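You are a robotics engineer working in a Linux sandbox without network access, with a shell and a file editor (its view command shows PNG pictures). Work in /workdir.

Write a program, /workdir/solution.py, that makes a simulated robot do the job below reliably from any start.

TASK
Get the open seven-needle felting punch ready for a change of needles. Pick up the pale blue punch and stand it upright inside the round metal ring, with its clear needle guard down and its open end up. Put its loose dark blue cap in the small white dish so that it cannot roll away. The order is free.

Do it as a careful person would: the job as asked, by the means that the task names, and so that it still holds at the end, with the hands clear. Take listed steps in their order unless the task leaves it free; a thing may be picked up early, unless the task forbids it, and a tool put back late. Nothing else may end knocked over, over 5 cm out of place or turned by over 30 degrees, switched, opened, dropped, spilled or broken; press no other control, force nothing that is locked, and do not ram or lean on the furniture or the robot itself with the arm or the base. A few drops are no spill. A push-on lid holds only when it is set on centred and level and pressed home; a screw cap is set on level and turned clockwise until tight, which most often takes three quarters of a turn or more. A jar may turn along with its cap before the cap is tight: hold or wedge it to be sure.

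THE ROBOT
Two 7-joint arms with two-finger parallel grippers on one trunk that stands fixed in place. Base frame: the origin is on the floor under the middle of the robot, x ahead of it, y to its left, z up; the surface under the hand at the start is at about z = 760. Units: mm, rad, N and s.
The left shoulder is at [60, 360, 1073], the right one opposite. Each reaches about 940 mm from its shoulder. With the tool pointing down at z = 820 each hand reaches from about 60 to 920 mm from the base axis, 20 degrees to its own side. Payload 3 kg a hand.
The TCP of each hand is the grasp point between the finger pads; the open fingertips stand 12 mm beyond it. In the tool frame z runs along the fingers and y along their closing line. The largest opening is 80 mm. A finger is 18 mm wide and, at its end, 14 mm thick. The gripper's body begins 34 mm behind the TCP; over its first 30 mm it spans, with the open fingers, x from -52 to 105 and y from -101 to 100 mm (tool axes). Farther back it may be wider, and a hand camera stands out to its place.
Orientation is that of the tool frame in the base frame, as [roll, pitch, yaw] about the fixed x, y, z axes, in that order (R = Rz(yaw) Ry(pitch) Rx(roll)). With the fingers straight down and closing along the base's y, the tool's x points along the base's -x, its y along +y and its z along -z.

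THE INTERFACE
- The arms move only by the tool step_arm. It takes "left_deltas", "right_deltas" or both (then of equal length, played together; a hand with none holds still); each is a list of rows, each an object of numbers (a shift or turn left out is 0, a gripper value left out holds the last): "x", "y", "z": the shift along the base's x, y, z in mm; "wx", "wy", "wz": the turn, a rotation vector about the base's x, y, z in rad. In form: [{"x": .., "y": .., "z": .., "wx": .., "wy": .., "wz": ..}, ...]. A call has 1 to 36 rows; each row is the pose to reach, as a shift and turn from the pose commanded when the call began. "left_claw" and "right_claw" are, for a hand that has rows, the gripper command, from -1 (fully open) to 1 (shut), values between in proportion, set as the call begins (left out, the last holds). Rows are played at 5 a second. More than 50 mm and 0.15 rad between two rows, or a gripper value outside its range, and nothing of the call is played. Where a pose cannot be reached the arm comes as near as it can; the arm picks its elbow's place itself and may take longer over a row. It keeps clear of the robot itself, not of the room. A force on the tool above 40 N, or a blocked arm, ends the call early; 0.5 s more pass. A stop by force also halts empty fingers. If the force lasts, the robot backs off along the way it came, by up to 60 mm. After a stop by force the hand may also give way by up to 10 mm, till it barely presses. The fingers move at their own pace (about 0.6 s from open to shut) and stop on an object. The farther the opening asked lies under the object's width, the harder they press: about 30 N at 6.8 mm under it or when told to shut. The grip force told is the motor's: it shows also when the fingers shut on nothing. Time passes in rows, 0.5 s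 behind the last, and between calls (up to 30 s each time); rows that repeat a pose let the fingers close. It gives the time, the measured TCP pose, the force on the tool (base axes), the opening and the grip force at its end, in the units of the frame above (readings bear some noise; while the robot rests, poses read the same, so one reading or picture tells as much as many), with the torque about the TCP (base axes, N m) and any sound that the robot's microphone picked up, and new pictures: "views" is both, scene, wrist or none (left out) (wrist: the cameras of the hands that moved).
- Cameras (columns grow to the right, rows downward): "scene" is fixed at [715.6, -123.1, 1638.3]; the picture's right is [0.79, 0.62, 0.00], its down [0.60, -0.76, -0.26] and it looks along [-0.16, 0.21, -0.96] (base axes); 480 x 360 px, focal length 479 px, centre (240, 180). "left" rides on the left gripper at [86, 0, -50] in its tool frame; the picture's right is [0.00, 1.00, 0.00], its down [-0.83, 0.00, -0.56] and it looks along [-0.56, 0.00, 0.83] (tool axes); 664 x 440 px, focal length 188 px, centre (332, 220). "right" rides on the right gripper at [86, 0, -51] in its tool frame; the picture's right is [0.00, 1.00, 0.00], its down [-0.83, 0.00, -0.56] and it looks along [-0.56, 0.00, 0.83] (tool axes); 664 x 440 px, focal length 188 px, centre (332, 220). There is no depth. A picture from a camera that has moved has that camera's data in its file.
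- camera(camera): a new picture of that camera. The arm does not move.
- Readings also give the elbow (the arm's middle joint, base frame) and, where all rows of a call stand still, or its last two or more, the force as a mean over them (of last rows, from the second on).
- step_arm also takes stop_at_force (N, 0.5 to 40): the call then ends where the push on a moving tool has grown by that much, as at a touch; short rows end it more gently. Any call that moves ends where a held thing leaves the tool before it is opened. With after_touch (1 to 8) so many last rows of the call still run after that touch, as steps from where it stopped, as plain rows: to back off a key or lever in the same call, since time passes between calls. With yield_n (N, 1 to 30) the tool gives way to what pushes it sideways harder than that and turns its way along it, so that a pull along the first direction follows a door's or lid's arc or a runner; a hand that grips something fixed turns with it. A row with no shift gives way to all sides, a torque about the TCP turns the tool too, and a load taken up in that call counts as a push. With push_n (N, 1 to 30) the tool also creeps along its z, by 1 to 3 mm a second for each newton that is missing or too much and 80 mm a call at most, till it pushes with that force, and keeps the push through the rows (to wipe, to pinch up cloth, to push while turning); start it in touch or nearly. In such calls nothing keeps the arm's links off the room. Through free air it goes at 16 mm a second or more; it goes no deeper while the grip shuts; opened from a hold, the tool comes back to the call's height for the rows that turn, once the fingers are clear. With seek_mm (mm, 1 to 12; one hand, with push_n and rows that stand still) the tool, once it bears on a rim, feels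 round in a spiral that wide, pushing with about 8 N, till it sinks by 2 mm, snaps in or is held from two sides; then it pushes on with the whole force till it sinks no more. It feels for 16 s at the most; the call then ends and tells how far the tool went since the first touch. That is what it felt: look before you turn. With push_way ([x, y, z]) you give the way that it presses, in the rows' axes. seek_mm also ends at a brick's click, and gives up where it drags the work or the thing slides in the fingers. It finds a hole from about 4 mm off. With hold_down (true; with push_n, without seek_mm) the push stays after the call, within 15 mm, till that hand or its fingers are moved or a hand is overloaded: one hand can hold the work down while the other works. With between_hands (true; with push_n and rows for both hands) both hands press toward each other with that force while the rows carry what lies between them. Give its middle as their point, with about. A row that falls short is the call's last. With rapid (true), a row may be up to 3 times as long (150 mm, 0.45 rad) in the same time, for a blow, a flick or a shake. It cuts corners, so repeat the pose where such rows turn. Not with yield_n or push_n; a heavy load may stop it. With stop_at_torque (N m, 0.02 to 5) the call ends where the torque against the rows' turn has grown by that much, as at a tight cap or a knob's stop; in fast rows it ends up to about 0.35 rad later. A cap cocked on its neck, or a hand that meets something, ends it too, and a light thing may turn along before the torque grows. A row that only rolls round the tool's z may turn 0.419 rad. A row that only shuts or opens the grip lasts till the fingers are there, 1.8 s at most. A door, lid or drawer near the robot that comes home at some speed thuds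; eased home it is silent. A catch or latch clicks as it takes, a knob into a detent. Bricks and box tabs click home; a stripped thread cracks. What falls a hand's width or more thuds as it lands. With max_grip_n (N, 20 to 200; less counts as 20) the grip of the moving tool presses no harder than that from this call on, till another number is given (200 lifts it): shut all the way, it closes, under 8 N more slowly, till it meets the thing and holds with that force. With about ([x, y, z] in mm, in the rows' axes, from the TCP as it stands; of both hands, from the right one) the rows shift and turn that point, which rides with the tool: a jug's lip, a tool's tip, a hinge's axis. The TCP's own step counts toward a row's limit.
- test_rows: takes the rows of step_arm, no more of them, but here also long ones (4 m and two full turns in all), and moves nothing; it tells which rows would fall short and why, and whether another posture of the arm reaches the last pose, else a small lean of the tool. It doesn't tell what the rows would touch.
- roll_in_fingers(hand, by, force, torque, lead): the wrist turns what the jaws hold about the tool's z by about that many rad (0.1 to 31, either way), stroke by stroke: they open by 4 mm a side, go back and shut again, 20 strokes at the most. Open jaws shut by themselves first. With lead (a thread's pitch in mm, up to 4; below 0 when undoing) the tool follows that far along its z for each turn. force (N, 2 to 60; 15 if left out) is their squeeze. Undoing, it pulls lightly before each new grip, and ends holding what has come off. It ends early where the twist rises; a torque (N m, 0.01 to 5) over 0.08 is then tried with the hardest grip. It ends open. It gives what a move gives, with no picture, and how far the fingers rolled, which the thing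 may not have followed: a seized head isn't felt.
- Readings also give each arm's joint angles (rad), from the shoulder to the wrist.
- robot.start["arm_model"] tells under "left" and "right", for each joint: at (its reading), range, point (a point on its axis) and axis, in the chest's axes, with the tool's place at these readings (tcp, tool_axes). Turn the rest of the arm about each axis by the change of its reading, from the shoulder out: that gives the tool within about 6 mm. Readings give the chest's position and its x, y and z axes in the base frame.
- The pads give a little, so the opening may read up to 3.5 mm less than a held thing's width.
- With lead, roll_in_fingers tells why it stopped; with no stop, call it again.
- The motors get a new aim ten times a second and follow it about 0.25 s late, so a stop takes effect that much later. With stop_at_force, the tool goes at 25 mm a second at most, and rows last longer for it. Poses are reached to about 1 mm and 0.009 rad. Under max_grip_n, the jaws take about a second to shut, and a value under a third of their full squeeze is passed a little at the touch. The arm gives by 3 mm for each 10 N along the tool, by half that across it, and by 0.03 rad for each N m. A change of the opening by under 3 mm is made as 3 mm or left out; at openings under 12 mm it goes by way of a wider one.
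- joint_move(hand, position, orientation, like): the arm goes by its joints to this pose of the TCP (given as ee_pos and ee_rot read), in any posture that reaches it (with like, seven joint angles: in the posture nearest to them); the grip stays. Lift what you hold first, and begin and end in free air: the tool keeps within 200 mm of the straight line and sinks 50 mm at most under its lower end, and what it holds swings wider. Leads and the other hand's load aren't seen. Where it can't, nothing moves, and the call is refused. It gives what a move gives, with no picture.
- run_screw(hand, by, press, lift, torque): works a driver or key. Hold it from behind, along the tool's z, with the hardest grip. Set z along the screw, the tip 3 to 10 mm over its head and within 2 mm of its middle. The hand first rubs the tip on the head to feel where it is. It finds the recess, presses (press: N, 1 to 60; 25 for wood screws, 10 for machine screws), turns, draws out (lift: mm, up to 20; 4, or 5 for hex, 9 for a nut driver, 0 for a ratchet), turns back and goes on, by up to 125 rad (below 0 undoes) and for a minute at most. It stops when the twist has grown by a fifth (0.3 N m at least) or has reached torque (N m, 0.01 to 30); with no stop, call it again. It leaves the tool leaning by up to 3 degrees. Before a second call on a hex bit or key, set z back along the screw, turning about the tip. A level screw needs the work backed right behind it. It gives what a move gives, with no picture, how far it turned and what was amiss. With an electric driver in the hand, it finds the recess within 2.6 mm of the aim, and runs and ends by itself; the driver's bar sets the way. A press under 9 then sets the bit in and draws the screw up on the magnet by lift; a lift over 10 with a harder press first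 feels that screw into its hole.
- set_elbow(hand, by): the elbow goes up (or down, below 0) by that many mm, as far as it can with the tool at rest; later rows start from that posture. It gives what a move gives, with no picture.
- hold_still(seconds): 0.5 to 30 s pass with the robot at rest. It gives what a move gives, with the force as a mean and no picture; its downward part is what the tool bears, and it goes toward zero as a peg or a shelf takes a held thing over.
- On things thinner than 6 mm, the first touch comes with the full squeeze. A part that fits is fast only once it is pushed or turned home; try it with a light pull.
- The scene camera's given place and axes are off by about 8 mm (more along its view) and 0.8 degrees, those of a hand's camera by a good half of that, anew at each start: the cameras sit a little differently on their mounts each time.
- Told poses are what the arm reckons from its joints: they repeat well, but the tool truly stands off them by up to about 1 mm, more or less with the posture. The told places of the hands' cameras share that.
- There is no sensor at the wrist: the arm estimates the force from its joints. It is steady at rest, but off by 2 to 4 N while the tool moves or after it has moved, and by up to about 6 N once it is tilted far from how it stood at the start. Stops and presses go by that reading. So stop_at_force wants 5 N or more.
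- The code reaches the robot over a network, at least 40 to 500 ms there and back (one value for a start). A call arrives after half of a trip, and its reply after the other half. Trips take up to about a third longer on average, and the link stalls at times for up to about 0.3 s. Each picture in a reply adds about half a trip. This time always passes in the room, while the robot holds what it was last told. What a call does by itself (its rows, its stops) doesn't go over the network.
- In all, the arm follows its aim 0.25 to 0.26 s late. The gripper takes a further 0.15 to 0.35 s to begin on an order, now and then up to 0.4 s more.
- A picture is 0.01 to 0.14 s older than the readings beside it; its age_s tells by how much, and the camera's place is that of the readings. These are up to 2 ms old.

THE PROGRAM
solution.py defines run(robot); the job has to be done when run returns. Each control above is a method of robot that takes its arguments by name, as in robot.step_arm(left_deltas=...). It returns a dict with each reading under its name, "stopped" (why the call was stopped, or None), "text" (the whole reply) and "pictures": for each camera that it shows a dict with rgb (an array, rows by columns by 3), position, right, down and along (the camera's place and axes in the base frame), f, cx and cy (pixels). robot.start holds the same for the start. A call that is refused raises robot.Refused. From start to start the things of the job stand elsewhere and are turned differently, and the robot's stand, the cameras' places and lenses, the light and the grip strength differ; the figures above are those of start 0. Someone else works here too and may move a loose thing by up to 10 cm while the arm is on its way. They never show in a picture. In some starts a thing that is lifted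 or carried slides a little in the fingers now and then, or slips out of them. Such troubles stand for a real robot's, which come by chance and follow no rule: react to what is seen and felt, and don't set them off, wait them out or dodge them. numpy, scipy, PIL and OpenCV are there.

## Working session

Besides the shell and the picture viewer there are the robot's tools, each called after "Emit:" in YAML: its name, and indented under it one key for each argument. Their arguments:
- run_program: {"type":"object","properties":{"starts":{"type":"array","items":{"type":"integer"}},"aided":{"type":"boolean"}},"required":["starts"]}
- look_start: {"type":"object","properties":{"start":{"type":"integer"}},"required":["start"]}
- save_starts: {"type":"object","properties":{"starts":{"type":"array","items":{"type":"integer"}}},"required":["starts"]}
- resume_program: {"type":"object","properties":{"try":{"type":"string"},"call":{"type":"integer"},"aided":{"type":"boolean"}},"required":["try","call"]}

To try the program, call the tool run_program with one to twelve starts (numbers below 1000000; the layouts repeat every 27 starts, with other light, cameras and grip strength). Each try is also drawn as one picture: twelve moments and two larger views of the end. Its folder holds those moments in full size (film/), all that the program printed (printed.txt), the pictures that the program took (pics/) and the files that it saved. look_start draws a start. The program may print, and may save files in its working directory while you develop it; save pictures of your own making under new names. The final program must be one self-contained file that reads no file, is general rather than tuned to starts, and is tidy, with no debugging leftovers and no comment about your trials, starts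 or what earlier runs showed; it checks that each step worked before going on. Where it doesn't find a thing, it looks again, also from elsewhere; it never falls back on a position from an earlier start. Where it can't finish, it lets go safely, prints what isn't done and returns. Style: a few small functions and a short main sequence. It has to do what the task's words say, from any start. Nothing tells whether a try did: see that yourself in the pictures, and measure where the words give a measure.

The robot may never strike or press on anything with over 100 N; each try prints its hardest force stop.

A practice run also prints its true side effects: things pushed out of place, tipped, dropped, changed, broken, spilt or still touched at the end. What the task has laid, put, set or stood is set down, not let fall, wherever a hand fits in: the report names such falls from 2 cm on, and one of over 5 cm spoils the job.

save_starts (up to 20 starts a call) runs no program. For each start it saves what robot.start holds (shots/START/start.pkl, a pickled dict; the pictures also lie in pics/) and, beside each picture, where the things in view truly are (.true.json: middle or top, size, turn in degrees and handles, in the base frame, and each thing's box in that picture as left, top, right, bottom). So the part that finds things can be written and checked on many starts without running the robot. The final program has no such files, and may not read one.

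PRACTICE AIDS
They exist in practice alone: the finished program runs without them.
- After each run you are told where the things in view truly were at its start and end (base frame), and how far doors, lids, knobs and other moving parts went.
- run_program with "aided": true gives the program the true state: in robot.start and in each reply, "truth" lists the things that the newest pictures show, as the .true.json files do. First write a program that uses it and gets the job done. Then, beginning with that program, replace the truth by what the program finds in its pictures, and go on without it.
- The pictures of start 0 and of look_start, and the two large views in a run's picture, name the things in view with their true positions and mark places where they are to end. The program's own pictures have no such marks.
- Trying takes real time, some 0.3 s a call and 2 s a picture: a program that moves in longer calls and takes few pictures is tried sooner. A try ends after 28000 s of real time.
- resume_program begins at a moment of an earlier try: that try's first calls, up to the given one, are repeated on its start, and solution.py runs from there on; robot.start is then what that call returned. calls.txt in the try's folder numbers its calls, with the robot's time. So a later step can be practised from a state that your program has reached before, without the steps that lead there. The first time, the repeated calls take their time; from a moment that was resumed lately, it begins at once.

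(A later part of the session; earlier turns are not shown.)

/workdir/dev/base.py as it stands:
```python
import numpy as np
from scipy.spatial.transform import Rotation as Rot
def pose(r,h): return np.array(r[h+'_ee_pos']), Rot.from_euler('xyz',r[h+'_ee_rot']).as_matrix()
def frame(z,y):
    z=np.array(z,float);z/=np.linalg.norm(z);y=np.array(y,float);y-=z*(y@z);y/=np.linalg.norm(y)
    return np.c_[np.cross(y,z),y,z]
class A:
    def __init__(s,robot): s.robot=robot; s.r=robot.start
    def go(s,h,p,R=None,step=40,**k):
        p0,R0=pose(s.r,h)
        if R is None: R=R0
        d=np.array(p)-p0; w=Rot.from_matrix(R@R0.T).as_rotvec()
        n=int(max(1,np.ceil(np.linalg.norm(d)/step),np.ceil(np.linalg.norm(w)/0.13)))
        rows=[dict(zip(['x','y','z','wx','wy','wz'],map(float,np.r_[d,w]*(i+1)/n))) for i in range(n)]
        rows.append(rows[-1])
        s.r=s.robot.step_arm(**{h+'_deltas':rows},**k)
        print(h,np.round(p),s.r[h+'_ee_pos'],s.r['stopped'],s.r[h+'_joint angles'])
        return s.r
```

Emit:
run_program:
  starts: [0]
  aided: true

```text
start 0: the program ran to its end; ended at 20 s after 10 calls; force stops 0; side effects: none; picture: runs/003_start0/film.png
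truly, at the start (base frame, mm): seven-needle felting punch middle [744.0, 19.0, 786.0], turned 36.0 degrees; round felting mould top [744.0, 192.0, 759.0], turned 75.0 degrees; punch cap middle [689.0, -127.0, 775.0], turned -85.0 degrees; sorting dish middle [524.0, -15.0, 772.0], turned 80.0 degrees; yellow wool tuft middle [721.0, 430.0, 769.0]; lilac wool tuft middle [668.0, 500.0, 771.0]; round felting mould middle [744.0, 192.0, 769.0], turned 75.0 degrees; brown wool tuft middle [791.0, 467.0, 771.0]; white foam block middle [727.0, -253.0, 770.0]; wooden holder handle middle [713.0, -99.0, 773.0], turned -90.0 degrees; kitchen scale tare button middle [664.0, 585.0, 779.0], slid to -0.0 (shut 0.0, open 2.0); slim wooden needle holder middle [713.0, -80.0, 766.0], turned 89.0 degrees; folded pipe cleaner middle [822.0, -194.0, 809.0]; wooden three-needle holder middle [745.0, -99.0, 773.0], turned -90.0 degrees; leather thumb guard middle [759.0, -137.0, 764.0]; clear needle guard middle [718.0, 55.0, 786.0], slid to -0.0 (shut 0.0, open 22.0)
truly, at the end (base frame, mm): seven-needle felting punch middle [744.0, 19.0, 786.0], turned 36.0 degrees; round felting mould top [744.0, 192.0, 759.0], turned 75.0 degrees; punch cap middle [689.0, -127.0, 775.0], turned -85.0 degrees; sorting dish middle [524.0, -15.0, 772.0], turned 80.0 degrees; round felting mould middle [744.0, 192.0, 769.0], turned 75.0 degrees; clear needle guard middle [718.0, 55.0, 786.0], slid to -0.0 (shut 0.0, open 22.0); guard lock collar middle [726.0, 45.0, 786.0], turned to -0.0 degrees (shut 0.0, open 60.0); square shade card middle [824.0, 62.0, 772.0], its own corners [[761.0, 64.0, 772.0], [826.0, 0.0, 772.0], [886.0, 60.0, 772.0], [821.0, 124.0, 772.0]], 100% lying open; punch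 needle middle [736.0, 36.0, 791.0], turned 36.0 degrees; punch needle middle [738.0, 37.0, 785.0], turned 36.0 degrees; punch needle middle [731.0, 32.0, 791.0], turned 36.0 degrees; punch needle middle [735.0, 35.0, 786.0], turned 36.0 degrees; punch needle middle [736.0, 35.0, 780.0], turned 36.0 degrees; punch needle middle [729.0, 30.0, 786.0], turned 36.0 degrees; punch needle middle [731.0, 32.0, 781.0], turned 36.0 degrees; felting pad middle [783.0, 16.0, 766.0]
truly, parts that move: kitchen scale tare button slides from 0 (shut) to 2 (open) mm: -0 at the start, -0 to -0 on the way, -0 at the end; clear needle guard slides from 0 (shut) to 22 (open) mm: -0 at the start, -0 to -0 on the way, -0 at the end; guard lock collar turns from 0 (shut) to 60 (open) degrees: -0 at the start, -0 to -0 on the way, -0 at the end
w': 36.0, 'tilt': 90, 'foot_top_z': [768.0, 804.0]}, {'name': 'round felting mould', 'top': [744.0, 192.0, 759.0], 'size': [51.0, 51.0], 'yaw': 75.0}, {'name': 'punch cap', 'centre': [689.0, -127.0, 775.0], 'size': [31.0, 31.0, 41.0], 'yaw': -85.0, 'tilt': 90, 'foot_top_z': [756.0, 794.0]}, {'name': 'sorting dish', 'centre': [524.0, -15.0, 772.0], 'size': [106.0, 106.0, 24.0], 'yaw': 80.0, 'tilt': 0, 'foot_top_z': [760.0, 784.0]}, {'name': 'round felting mould', 'centre': [744.0, 192.0, 769.0], 'size': [54.0, 54.0, 18.0], 'yaw': 75.0, 'tilt': 0, 'foot_top_z': [760.0, 778.0]}, {'name': 'clear needle guard', 'centre': [718.0, 55.0, 786.0], 'moves': 'slides', 'axis': [0.58, -0.81, 0.0], 'now': -0.0, 'shut_open': [0.0, 22.0]}, {'name': 'guard lock collar', 'centre': [726.0, 45.0, 786.0], 'handles': [[726.0, 44.0, 786.0]], 'moves': 'turns', 'axis': [0.58, -0.81, 0.0], 'pivot': [738.0, 28.0, 786.0], 'now': -0.0, 'shut_open': [0.0, 60.0]}, {'name': 'square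 shade card', 'centre': [824.0, 62.0, 772.0], 'corners': [[886.0, 60.0, 772.0], [821.0, 124.0, 772.0], [761.0, 64.0, 772.0], [826.0, 0.0, 772.0]], 'top_z': 772.0, 'own_corners': [[761.0, 64.0, 772.0], [826.0, 0.0, 772.0], [886.0, 60.0, 772.0], [821.0, 124.0, 772.0]], 'lies_open': 1.0}, {'name': 'punch needle', 'centre': [736.0, 36.0, 791.0], 'size': [4.0, 5.0, 79.0], 'yaw': 36.0, 'tilt': 90, 'foot_top_z': [788.0, 794.0]}, {'name': 'punch needle', 'centre': [738.0, 37.0, 785.0], 'size': [5.0, 5.0, 79.0], 'yaw': 36.0, 'tilt': 90, 'foot_top_z': [782.0, 789.0]}, {'name': 'punch needle', 'centre': [731.0, 32.0, 791.0], 'size': [5.0, 2.0, 79.0], 'yaw': 36.0, 'tilt': 90, 'foot_top_z': [789.0, 793.0]}, {'name': 'punch needle', 'centre': [735.0, 35.0, 786.0], 'size': [5.0, 4.0, 79.0], 'yaw': 36.0, 'tilt': 90, 'foot_top_z': [783.0, 789.0]}, {'name': 'punch needle', 'centre': [736.0, 35.0, 780.0], 'size': [5.0, 2.0, 79.0], 'yaw': 36.0, 'tilt': 90, 'foot_top_z': [779.0, 782.0]}, {'name': 'punch needle', 'centre': [729.0, 30.0, 786.0], 'size': [5.0, 5.0, 79.0], 'yaw': 36.0, 'tilt': 90, 'foot_top_z': [783.0, 789.0]}, {'name': 'punch needle', 'centre': [731.0, 32.0, 781.0], 'size': [4.0, 5.0, 79.0], 'yaw': 36.0, 'tilt': 90, 'foot_top_z': [778.0, 784.0]}, {'name': 'felting pad', 'centre': [783.0, 16.0, 766.0], 'corners': [[870.0, -70.0, 765.0], [870.0, 103.0, 765.0], [695.0, 105.0, 765.0], [698.0, -70.0, 765.0]], 'top_z': 772.0}], 'pictures': {}}
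dict_keys(['stopped', 'text', 'taken', 'truth', 'pictures'])
['Refused', 'start']
```

```bash
cd /workdir; cut -c1-400 runs/003_start0/printed.txt; ls runs/003_start0 runs/003_start0/pics; cat runs/003_start0/calls.txt | cut -c1-200
```

```text
right [ 689 -127  900] [688.2, -126.9, 899.4] None [0.258, 0.567, 0.112, 1.723, -0.079, 0.859, 0.403]
time_s: 2.5
left_ee_pos: [581.1, 327.1, 1014.5]
left_ee_rot: [3.142, 0.0, 3.141]
left_ft_force: [1.6, 0.0, 0.3]
left_torque: [0.02, 0.16, -0.13]
left_width: 80.0
left_grasp_force: 0.0
left_joint angles: [0.068, -0.01, -0.005, 2.236, 0.0, 0.916, 0.063]
left_elbow: [139.0, 354.9, 1389.9]
right_ee_pos: [688.2, -126.9, 899.4]
right_ee_rot: [-3.141, -0.002, 3.14]
right_ft_force: [-0.8, -0.5, -0.9]
right_torque: [0.03, -0.16, -0.08]
right_width: 80.0
right_grasp_force: 0.0
right_joint angles: [0.258, 0.567, 0.112, 1.723, -0.079, 0.859, 0.403]
right_elbow: [288.9, -290.1, 1295.9]
right joints allow a turn about the tool's z of: [2.094, -4.538]
chest position: [-0.1, 0.1, 1073.0]
chest axes: [[1.0, 0.0, 0.0], [0.0, 1.0, 0.0], [0.0, 0.0, 1.0]]
{'stopped': None, 'time_s': 2.5, 'left_ee_pos': [581.1, 327.1, 1014.5], 'left_ee_rot': [3.142, 0.0, 3.141], 'left_ft_force': [1.6, 0.0, 0.3], 'left_torque': [0.02, 0.16, -0.13], 'left_width': 80.0, 'left_grasp_force': 0.0, 'left_joint angles': [0.068, -0.01, -0.005, 2.236, 0.0, 0.916, 0.063], 'left_elbow': [139.0, 354.9, 1389.9], 'right_ee_pos': [688.2, -126.9, 899.4], 'right_ee_rot': [-3.141, -0.
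right [ 700 -127  840] [700.8, -126.9, 840.4] None [0.262, 0.698, 0.099, 1.669, -0.089, 0.782, 0.403]
right [744  19 900] [743.7, 19.3, 900.3] None [0.538, 0.979, -0.056, 0.993, 0.047, 1.171, 1.433]
right [744  19 840] [743.8, 18.7, 840.0] None [0.538, 1.061, -0.054, 1.002, 0.051, 1.08, 1.438]
right [560 -15 880] [560.5, -15.2, 879.9] None [0.473, 0.44, 0.134, 1.995, -0.086, 0.717, 0.66]
right [ 500 -300 1000] [499.6, -299.9, 1000.2] None [0.176, -0.215, -0.042, 2.508, -0.009, 0.848, 0.141]
left [744 192 900] [743.8, 192.2, 900.0] None [0.201, 0.663, 0.051, 1.552, -0.038, 0.929, 0.262]
left [744 192 830] [744.2, 192.2, 830.4] None [0.202, 0.777, 0.045, 1.55, -0.044, 0.815, 0.265]
{'stopped': None, 'text': 'right hand would fall short: row 1 (row 1: the arm is stretched; short by 74.0 mm and 0.0 rad; no clear posture reaches the last pose from here)', 'right hand would fall short': 'row 1 (row 1: the arm is stretched; short by 74.0 mm and 0.0 rad; no clear posture reaches the last pose from here)', 'truth': [{'name': 'seven-needle felting punch', 'centre': [744.0, 19.0, 786
dict_keys(['stopped', 'text', 'taken', 'truth', 'pictures'])
['Refused', 'start']
runs/003_start0:
calls.txt
film
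film.png
pics
printed.txt
solution.py

runs/003_start0/pics:
000_left.json
000_left.png
000_right.json
000_right.png
000_scene.json
000_scene.png
001_right.json
001_right.png
002_right.json
002_right.png
003_right.json
003_right.png
005_right.json
005_right.png
006_right.json
006_right.png
009_left.json
009_left.png
010_left.json
010_left.png
010_scene.json
010_scene.png
012_left.json
012_left.png
1 2.5 s step_arm
2 4.2 s step_arm
3 7.1 s step_arm
4 8.8 s step_arm
5 11.7 s step_arm
6 14.6 s step_arm
7 17.2 s step_arm
8 18.9 s step_arm
9 19.7 s test_rows
10 20.1 s camera
```

```bash
cd /workdir; cat > dev/m.py <<'E'
import sys,cv2,numpy as np
# usage: m.py out cols scale crop(x0,y0,x1,y1|-) files...
out,cols,sc,crop=sys.argv[1],int(sys.argv[2]),float(sys.argv[3]),sys.argv[4]
ims=[]
for f in sys.argv[5:]:
    im=cv2.imread(f)
    if crop!='-':
        x0,y0,x1,y1=map(int,crop.split(','));im=im[y0:y1,x0:x1]
    im=cv2.resize(im,None,fx=sc,fy=sc,interpolation=cv2.INTER_CUBIC if sc>1 else cv2.INTER_AREA)
    if ims: im=cv2.resize(im,ims[0].shape[1::-1])
    cv2.putText(im,f.replace('runs/','').replace('pics/','').replace('.png',''),(3,14),0,0.45,(0,255,0),1)
    ims.append(im)
while len(ims)%cols: ims.append(ims[0]*0)
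cv2.imwrite(out,np.vstack([np.hstack(ims[i:i+cols]) for i in range(0,len(ims),cols)]))
E
P=runs/003_start0/pics; python3 dev/m.py dev/v.png 2 1.8 130,60,530,360 $P/001_right.png $P/002_right.png $P/003_right.png $P/005_right.png $P/009_left.png $P/010_left.png
```

```text
(no output)
```

View /workdir/dev/v.png

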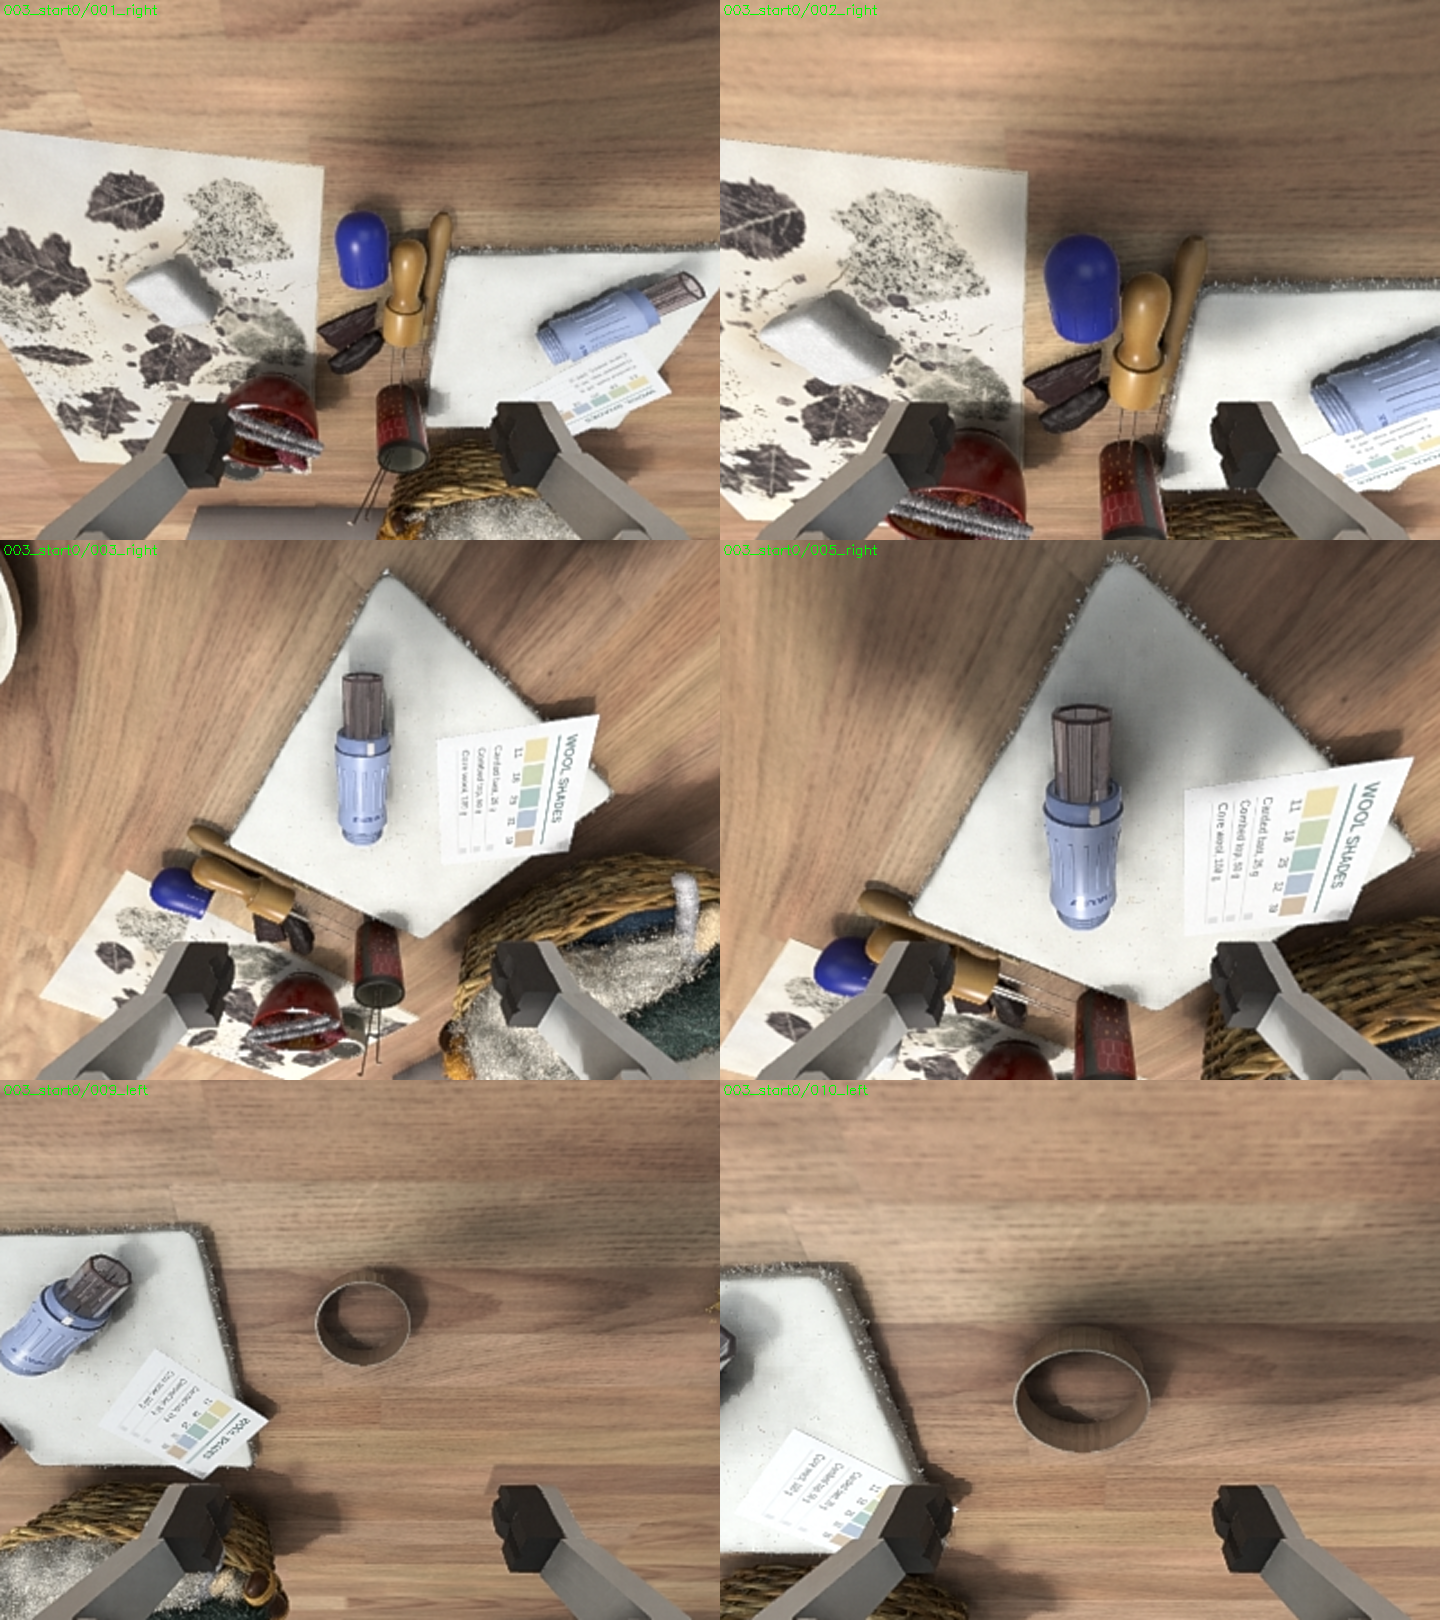

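```bash
cd /workdir; cat > dev/kin.py <<'E'
import numpy as np, pickle
from scipy.spatial.transform import Rotation as Rot
from scipy.optimize import least_squares
from base import frame
S=pickle.load(open('/workdir/shots/0/start.pkl','rb'))
def rod(a,t):
    K=np.array([[0,-a[2],a[1]],[a[2],0,-a[0]],[-a[1],a[0],0]]);return np.eye(3)+np.sin(t)*K+(1-np.cos(t))*K@K
class Arm:
    def __init__(s,h):
        m=S['arm_model'][h]; s.q0=np.array(m['at']); s.P=np.array(m['point'])+[0,0,1073]; s.A=np.array(m['axis']); s.A/=np.linalg.norm(s.A,axis=1)[:,None]
        s.tcp=np.array(m['tcp'])+[0,0,1073]; s.T=np.array(m['tool_axes']).T; s.rng=np.array(m['range'])
    def fk(s,q):
        R=np.eye(3);t=np.zeros(3);P=[];A=[]
        for i in range(7):
            P.append(R@s.P[i]+t);A.append(R@s.A[i])
            Ri=rod(s.A[i],q[i]-s.q0[i]); t=t+R@(s.P[i]-Ri@s.P[i]); R=R@Ri
        return R@s.tcp+t,R@s.T,np.array(P),np.array(A)
    def ik(s,p,Rt,q,it=60):
        q=np.array(q,float)
        for k in range(it):
            x,R,P,A=s.fk(q)
            e=np.r_[(p-x)/300,Rot.from_matrix(Rt@R.T).as_rotvec()]
            if np.abs(e).max()<1e-3: break
            J=np.r_[np.cross(A,x-P).T/300,A.T]
            d=J.T@np.linalg.solve(J@J.T+2e-3*np.eye(6),e)
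            q=np.clip(q+d*min(1,0.3/np.abs(d).max()),s.rng[:,0],s.rng[:,1])
        return q,np.linalg.norm(e[:3])*300,np.linalg.norm(e[3:])
if __name__=='__main__':
    L=Arm('left');Rr=Arm('right')
    a=np.array([-0.588,0.809,0]);dn=np.array([0,0,-1.]);n=np.array([0.809,0.588,0])
    for P in [(744,69),(744,19),(744,-31),(794,69),(794,19),(794,-31),(844,69),(844,19),(844,-31)]:
        o=f'{P} '
        for roll in (0,8):
          for th in range(0,50,2):
            z=dn*np.cos(np.radians(th))-a*np.sin(np.radians(th))
            Rt=frame(z,n); Rt=Rot.from_rotvec(-a*np.radians(roll)).as_matrix()@Rt
            q,e,er=L.ik(np.r_[P,788]+a*3,Rt,[0.4,0.8,0,1.2,0,1,-0.5],150)
            if e<0.5 and q[3]>0.7: break
          o+=f' roll{roll} th{th} z{np.round(Rt[:,2],2)} q{np.round(q,2)}'
        print(o)
    for P in [(689,-77),(689,-177),(739,-77),(739,-177),(789,-77),(789,-126),(789,-177)]:
        print(P,[np.round(x,2) for x in Rr.ik(np.r_[P,775],frame(dn,[0,1,0]),[0.4,0.8,0,1.2,0,1,0.5],150)])
E
cd dev; python3 kin.py
```

```text
(744, 69)  roll0 th0 z[ 0.  0. -1.] q[ 0.4   0.97  0.01  1.31 -0.01  0.86 -0.54] roll8 th0 z[ 0.11  0.08 -0.99] q[ 0.47  0.94 -0.07  1.39 -0.1   0.74 -0.44]
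(744, 19)  roll0 th0 z[ 0.  0. -1.] q[ 0.45  1.06  0.01  1.15 -0.01  0.93 -0.48] roll8 th0 z[ 0.11  0.08 -0.99] q[ 0.52  1.02 -0.06  1.24 -0.1   0.82 -0.38]
(744, -31)  roll0 th0 z[ 0.  0. -1.] q[ 0.51  1.18  0.02  0.92 -0.02  1.04 -0.42] roll8 th0 z[ 0.11  0.08 -0.99] q[ 0.57  1.13 -0.05  1.03 -0.11  0.93 -0.33]
(794, 69)  roll0 th0 z[ 0.  0. -1.] q[ 0.37  1.19  0.    0.9  -0.    1.05 -0.57] roll8 th0 z[ 0.11  0.08 -0.99] q[ 0.43  1.12 -0.06  1.05 -0.08  0.9  -0.48]
(794, 19)  roll0 th4 z[ 0.04 -0.06 -1.  ] q[ 0.41  1.27  0.03  0.77  0.01  1.04 -0.53] roll8 th0 z[ 0.11  0.08 -0.99] q[ 0.48  1.26 -0.05  0.79 -0.09  1.03 -0.43]
(794, -31)  roll0 th12 z[ 0.12 -0.17 -0.98] q[ 0.44  1.29  0.07  0.78  0.04  0.89 -0.51] roll8 th8 z[ 0.19 -0.03 -0.98] q[ 0.51  1.28 -0.02  0.78 -0.06  0.9  -0.42]
(844, 69)  roll0 th14 z[ 0.14 -0.2  -0.97] q[ 0.3   1.32  0.08  0.73  0.08  0.9  -0.68] roll8 th8 z[ 0.19 -0.03 -0.98] q[ 0.37  1.32 -0.02  0.71 -0.03  0.92 -0.57]
(844, 19)  roll0 th22 z[ 0.22 -0.3  -0.93] q[ 0.32  1.34  0.14  0.74  0.12  0.75 -0.69] roll8 th16 z[ 0.27 -0.14 -0.95] q[ 0.39  1.35  0.03  0.71  0.    0.78 -0.57]
(844, -31)  roll0 th34 z[ 0.33 -0.45 -0.83] q[ 0.32  1.38  0.25  0.76  0.18  0.53 -0.76] roll8 th28 z[ 0.38 -0.31 -0.87] q[ 0.4   1.37  0.11  0.74  0.06  0.54 -0.62]
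(689, -77) [array([ 0.41,  0.84,  0.02,  1.6 , -0.02,  0.7 ,  0.43]), np.float64(0.23), np.float64(0.0)]
(689, -177) [array([ 0.28,  0.76,  0.  ,  1.77, -0.  ,  0.62,  0.29]), np.float64(0.01), np.float64(0.0)]
(739, -77) [array([ 0.39,  0.98,  0.01,  1.33, -0.01,  0.83,  0.4 ]), np.float64(0.05), np.float64(0.0)]
(739, -177) [array([ 0.26,  0.88,  0.  ,  1.53, -0.  ,  0.74,  0.26]), np.float64(0.23), np.float64(0.0)]
(789, -77) [array([ 0.36,  1.19,  0.01,  0.94, -0.01,  1.02,  0.37]), np.float64(0.22), np.float64(0.0)]
(789, -126) [array([ 0.31,  1.1 ,  0.  ,  1.1 , -0.  ,  0.94,  0.31]), np.float64(0.11), np.float64(0.0)]
(789, -177) [array([ 0.25,  1.04, -0.  ,  1.22,  0.  ,  0.88,  0.24]), np.float64(0.12), np.float64(0.0)]
```

```bash
cd /workdir; cat dev/base.py > solution.py; cat >> solution.py <<'E'
def run(robot):
    a=A(robot)
    D=frame([0,0,-1],[0,1,0])
    a.go('left',[560,120,950],D,left_claw=0.0)
    # right camera looks along +y at the left hand
    t=np.radians(34)
    z=np.array([0,np.cos(t),-np.sin(t)]); 
    Rr=frame([0,np.cos(0.35),-np.sin(0.35)],[1,0,0]); print(Rr)
    if Rr[2,0]<0: Rr=frame(Rr[:,2],[-1,0,0])
    a.go('right',[560,-200,1000],frame([0,0,-1],Rr[:,1]))
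    a.go('right',[540,-60,930],Rr,views='both')
    a.go('right',[540,-40,900],frame([0,1,0.1],Rr[:,1]),views='both')
    a.go('left',[560,160,950],frame([0,0,-1],[1,0,0]),views='both')
    robot.camera(camera='right')
E
```

```text
(no output)
```

Emit:
run_program:
  starts: [0]

```text
start 0: the program ran to its end; ended at 17 s after 6 calls; force stops 0; side effects: none; picture: runs/004_start0/film.png
truly, at the start (base frame, mm): seven-needle felting punch middle [744.0, 19.0, 786.0], turned 36.0 degrees; round felting mould top [744.0, 192.0, 759.0], turned 75.0 degrees; punch cap middle [689.0, -127.0, 775.0], turned -85.0 degrees; sorting dish middle [524.0, -15.0, 772.0], turned 80.0 degrees; yellow wool tuft middle [721.0, 430.0, 769.0]; lilac wool tuft middle [668.0, 500.0, 771.0]; round felting mould middle [744.0, 192.0, 769.0], turned 75.0 degrees; brown wool tuft middle [791.0, 467.0, 771.0]; white foam block middle [727.0, -253.0, 770.0]; wooden holder handle middle [713.0, -99.0, 773.0], turned -90.0 degrees; kitchen scale tare button middle [664.0, 585.0, 779.0], slid to -0.0 (shut 0.0, open 2.0); slim wooden needle holder middle [713.0, -80.0, 766.0], turned 89.0 degrees; folded pipe cleaner middle [822.0, -194.0, 809.0]; wooden three-needle holder middle [745.0, -99.0, 773.0], turned -90.0 degrees; leather thumb guard middle [759.0, -137.0, 764.0]; clear needle guard middle [718.0, 55.0, 786.0], slid to -0.0 (shut 0.0, open 22.0)
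truly, at the end (base frame, mm): seven-needle felting punch middle [744.0, 19.0, 786.0], turned 36.0 degrees; round felting mould top [744.0, 192.0, 759.0], turned 75.0 degrees; punch cap middle [689.0, -127.0, 775.0], turned -85.0 degrees; sorting dish middle [524.0, -15.0, 772.0], turned 80.0 degrees; slim wooden needle holder middle [713.0, -80.0, 766.0], turned 89.0 degrees; wooden holder handle middle [713.0, -99.0, 773.0], turned -90.0 degrees; clear needle guard middle [718.0, 55.0, 786.0], slid to -0.0 (shut 0.0, open 22.0); guard lock collar middle [726.0, 45.0, 786.0], turned to -0.0 degrees (shut 0.0, open 60.0); wooden three-needle holder middle [745.0, -99.0, 773.0], turned -90.0 degrees; round felting mould middle [744.0, 192.0, 769.0], turned 75.0 degrees; leather thumb guard middle [759.0, -137.0, 764.0]; felting pad middle [783.0, 16.0, 766.0]; leather finger guard middle [788.0, -132.0, 766.0]; square shade card middle [824.0, 62.0, 772.0], its own corners [[761.0, 64.0, 772.0], [826.0, 0.0, 772.0], [886.0, 60.0, 772.0], [821.0, 124.0, 772.0]], 100% lying open; long felting needle middle [848.0, -109.0, 810.0], turned -76.0 degrees; painted needle pot middle [843.0, -96.0, 788.0], turned -70.0 degrees
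truly, parts that move: kitchen scale tare button slides from 0 (shut) to 2 (open) mm: -0 at the start, -0 to -0 on the way, -0 at the end; clear needle guard slides from 0 (shut) to 22 (open) mm: -0 at the start, -0 to -0 on the way, -0 at the end; guard lock collar turns from 0 (shut) to 60 (open) degrees: -0 at the start, -0 to -0 on the way, -0 at the end
left [560 120 950] [559.8, 119.7, 950.5] None [0.278, 0.176, 0.175, 2.18, -0.045, 0.789, 0.48]
[[-0.          1.          0.        ]
 [ 0.34289781  0.          0.93937271]
 [ 0.93937271  0.         -0.34289781]]
right [ 560 -200 1000] [559.8, -199.9, 999.5] None [0.188, 0.019, 0.122, 2.241, -0.005, 0.883, 1.883]
right [540 -60 930] [539.9, -60.1, 930.4] None [0.073, 0.314, 0.23, 2.271, 1.588, 1.061, 0.607]
right [540 -40 900] [540.3, -40.0, 900.5] None [-0.03, 0.616, 0.271, 2.169, 1.731, 1.457, 0.333]
left [560 160 950] [560.7, 160.0, 949.3] None [0.11, 0.143, 0.274, 2.234, -0.056, 0.773, -1.148]
```

```bash
cd /workdir; P=runs/004_start0/pics; ls $P/*.png; python3 dev/m.py dev/v.png 2 1 - $P/003_right.png $P/004_right.png $P/006_right.png $P/005_left.png
```

```text
runs/004_start0/pics/000_left.png
runs/004_start0/pics/000_right.png
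runs/004_start0/pics/000_scene.png
runs/004_start0/pics/004_right.png
runs/004_start0/pics/004_scene.png
runs/004_start0/pics/005_right.png
runs/004_start0/pics/005_scene.png
runs/004_start0/pics/006_left.png
runs/004_start0/pics/006_scene.png
runs/004_start0/pics/007_right.png[ WARN:0@0.037] global loadsave.cpp:275 findDecoder imread_('runs/004_start0/pics/003_right.png'): can't open/read file: check file path/integrity
Traceback (most recent call last):
  File "/workdir/dev/m.py", line 9, in <module>
    im=cv2.resize(im,None,fx=sc,fy=sc,interpolation=cv2.INTER_CUBIC if sc>1 else cv2.INTER_AREA)
cv2.error: OpenCV(4.12.0) /io/opencv/modules/imgproc/src/resize.cpp:4208: error: (-215:Assertion failed) !ssize.empty() in function 'resize'
```

View /workdir/dev/v.png

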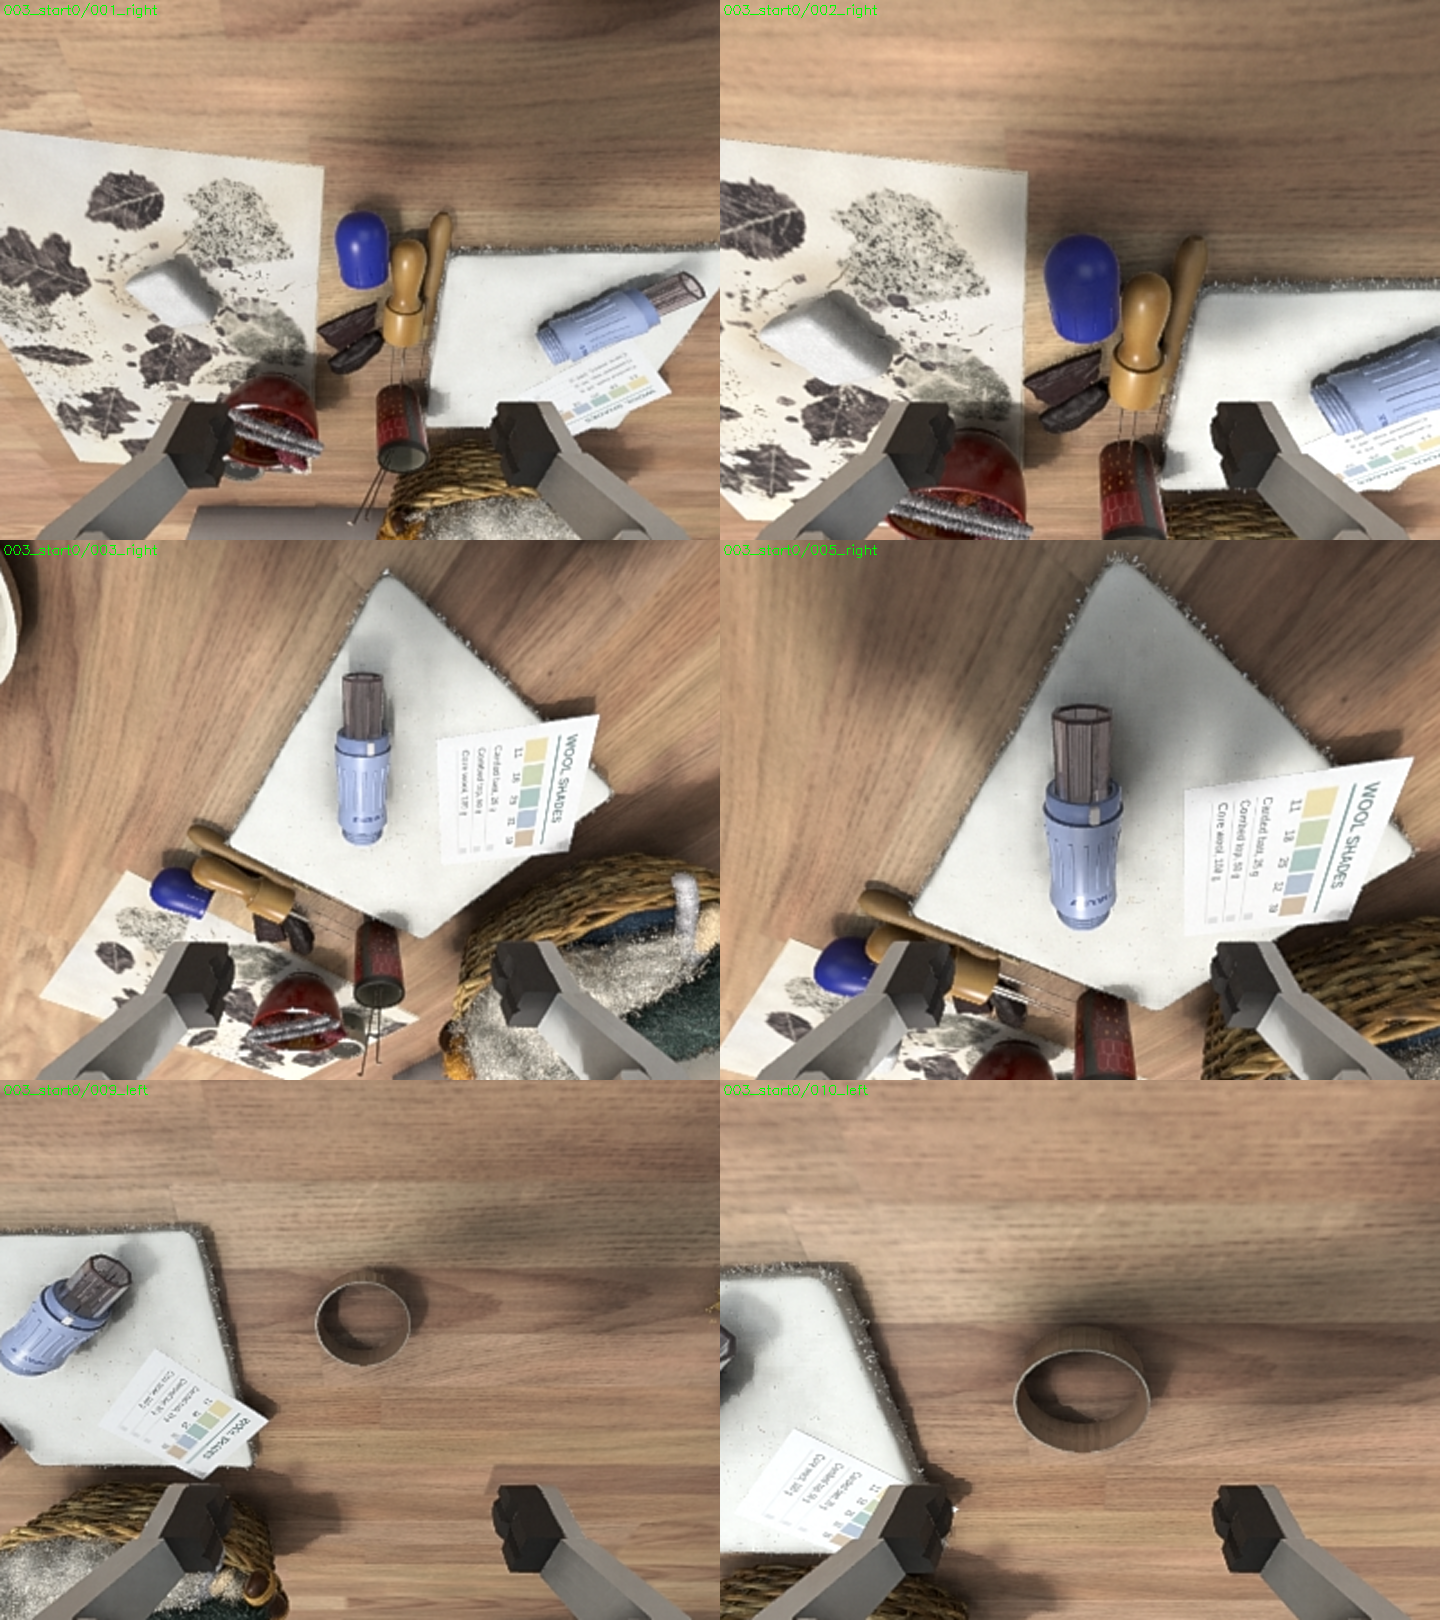

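```bash
cd /workdir; P=runs/004_start0/pics; python3 dev/m.py dev/v.png 3 1.3 150,0,510,400 $P/004_right.png $P/005_right.png $P/007_right.png
```

```text
(no output)
```

View /workdir/dev/v.png

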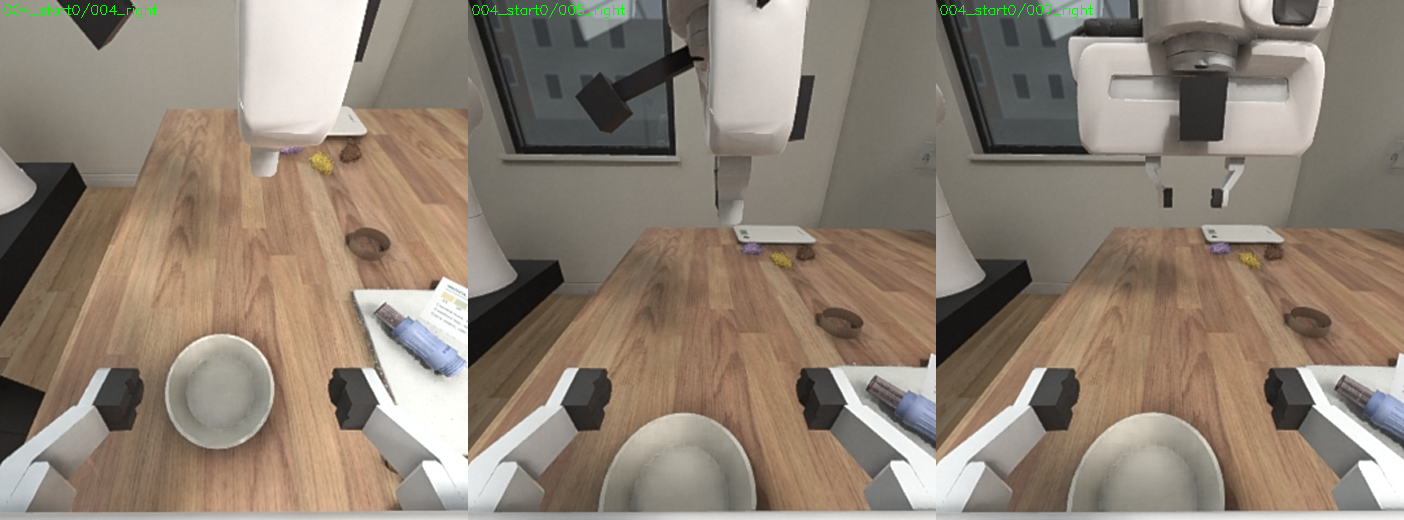

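```bash
cd /workdir; cat > dev/pads.py <<'E'
import pickle,numpy as np,cv2
from base import pose
rows=[]
for i in range(12):
    s=pickle.load(open(f'../shots/{i}/start.pkl','rb'))
    for h in ('left','right'):
        c=s['pictures'][h];p,R=pose(s,h)
        if i<5: print(i,h,np.round(R.T@(c['position']-p),1),np.round(R.T@c['along'],4),np.round(R.T@c['right'],4))
        im=c['rgb'][265:355];rows.append(np.hstack([im[:,205:275],im[:,390:460]]))
M=np.vstack([np.hstack(rows[6*k:6*k+6]) for k in range(4)])
cv2.imwrite('v.png',cv2.resize(M[...,::-1],None,fx=1.7,fy=1.7,interpolation=cv2.INTER_CUBIC))
E
cd dev; python3 pads.py
```

```text
0 left [ 85.9   0.4 -50.5] [-5.623e-01  4.000e-04  8.270e-01] [-6.e-04  1.e+00 -9.e-04]
0 right [ 85.9   0.  -50.5] [-5.615e-01  5.000e-04  8.276e-01] [-1.e-04  1.e+00 -7.e-04]
1 left [ 85.7   0.5 -50.7] [-0.5622 -0.0012  0.8269] [-1.1e-03  1.0e+00  7.0e-04]
1 right [ 85.7   0.  -50.4] [-5.619e-01 -6.000e-04  8.272e-01] [6.0e-04 1.0e+00 1.1e-03]
2 left [ 86.4  -0.7 -50.5] [-0.5628  0.0017  0.8266] [ 6.0e-04  1.0e+00 -1.6e-03]
2 right [ 86.8   0.1 -50.1] [-5.635e-01  6.000e-04  8.262e-01] [ 7.e-04  1.e+00 -2.e-04]
3 left [ 86.1  -0.4 -50.7] [-5.622e-01 -2.000e-04  8.269e-01] [1.e-03 1.e+00 8.e-04]
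3 right [ 86.5  -0.3 -50. ] [-5.625e-01 -4.000e-04  8.268e-01] [9.0e-04 1.0e+00 1.1e-03]
4 left [ 85.9   0.4 -50.5] [-0.5628 -0.0017  0.8266] [0.0013 1.     0.0029]
4 right [ 86.    0.1 -50.2] [-0.5629 -0.0029  0.8265] [-0.0011  1.      0.0026]
```

View /workdir/dev/v.png

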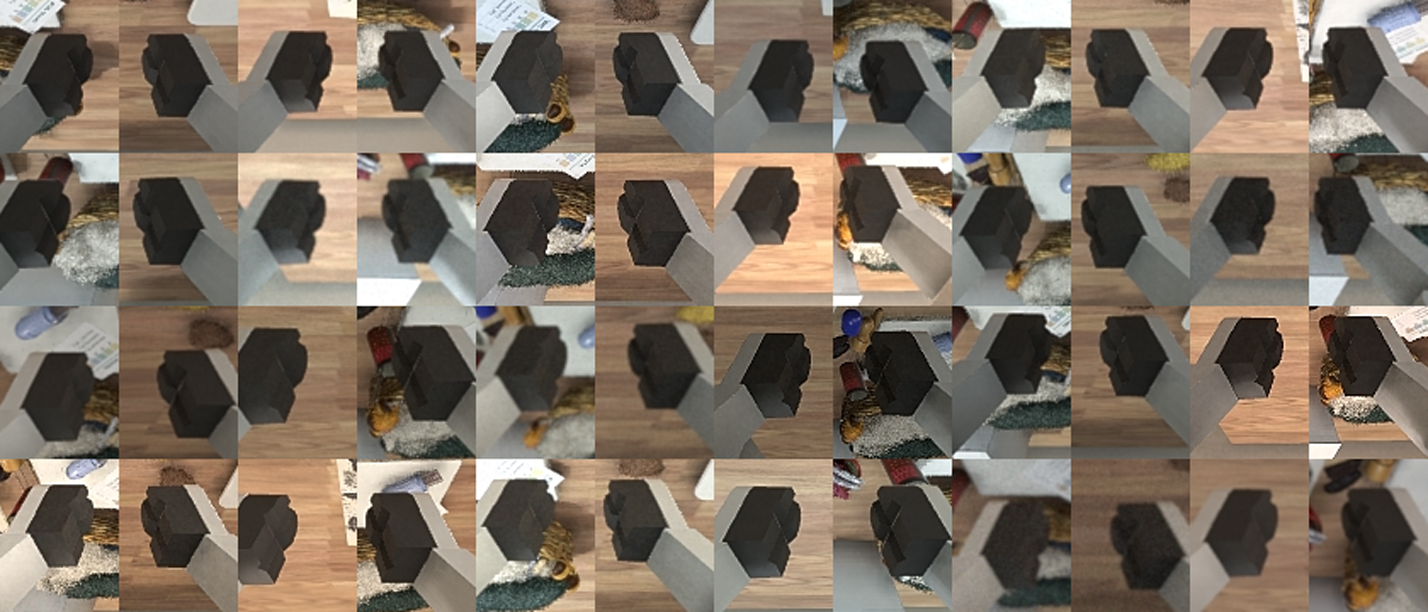

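```bash
cd /workdir; cat >> dev/base.py <<'E'
def down(yaw): return Rot.from_euler('z',yaw).as_matrix()@np.diag([-1.,1,-1])
def go2(a,T,step=45,**k):
    D={};n=1
    for h,(p,R) in T.items():
        p0,R0=pose(a.r,h); d=np.array(p)-p0; w=Rot.from_matrix(R@R0.T).as_rotvec(); D[h]=np.r_[d,w]
        n=int(max(n,np.ceil(np.linalg.norm(d)/step),np.ceil(np.linalg.norm(w)/0.13)))
    rows={h+'_deltas':[dict(zip(['x','y','z','wx','wy','wz'],map(float,d*min(1,(i+1)/n)))) for i in range(n+2)] for h,d in D.items()}
    a.r=a.robot.step_arm(**rows,**k); return a.r
def thing(r,name):
    for t in r['truth']:
        if t['name']==name and 'centre' in t: return t
E
cat dev/base.py > solution.py; cat >> solution.py <<'E'
import pickle
def run(robot):
    a=A(robot); log=[]
    def rec(tag): log.append((tag,dict(a.r)))
    go2(a,{'left':([500,200,1050],down(0)),'right':([500,-200,1050],down(0))},views='both');rec('survey')
    r=a.r
    P=np.array(thing(r,'seven-needle felting punch')['centre']);C=np.array(thing(r,'punch cap')['centre']);G=np.array(thing(r,'round felting mould')['centre']);Di=np.array(thing(r,'sorting dish')['centre'])
    go2(a,{'left':([570,200,930],down(0.9)),'right':([570,-200,930],down(-0.9))},views='wrist');rec('cal1')
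    go2(a,{'left':([570,200,930],down(-0.9)),'right':([570,-200,930],down(0.9))},views='wrist');rec('cal2')
    go2(a,{'left':([500,330,1000],down(0)),'right':(C+[0,0,110],down(0))},views='wrist');rec('cap1')
    go2(a,{'right':(C+[0,0,50],down(0))},views='wrist');rec('cap2')
    go2(a,{'right':(C+[0,0,110],down(1.2))},views='wrist');rec('cap3')
    go2(a,{'right':(Di+[0,0,110],down(0))},views='wrist');rec('dish')
    go2(a,{'right':([500,-330,1000],down(0))})
    go2(a,{'left':(G+[0,0,130],down(0))},views='wrist');rec('ring')
    n=np.array([0.809,0.588,0]);ax=np.array([-0.588,0.809,0]);th=np.radians(0 if P[0]<780 else 15 if P[0]<820 else 32)
    R=frame(np.array([0,0,-1])*np.cos(th)-ax*np.sin(th),n)
    go2(a,{'left':(P-R[:,2]*110,R)},views='wrist');rec('punch1')
    go2(a,{'left':(P-R[:,2]*50,R)},views='wrist');rec('punch2')
    go2(a,{'left':(P+[-60,60,110],down(0.3))},views='wrist');rec('punch3')
    pickle.dump(log,open('log.pkl','wb'))
E
```

```text
(no output)
```

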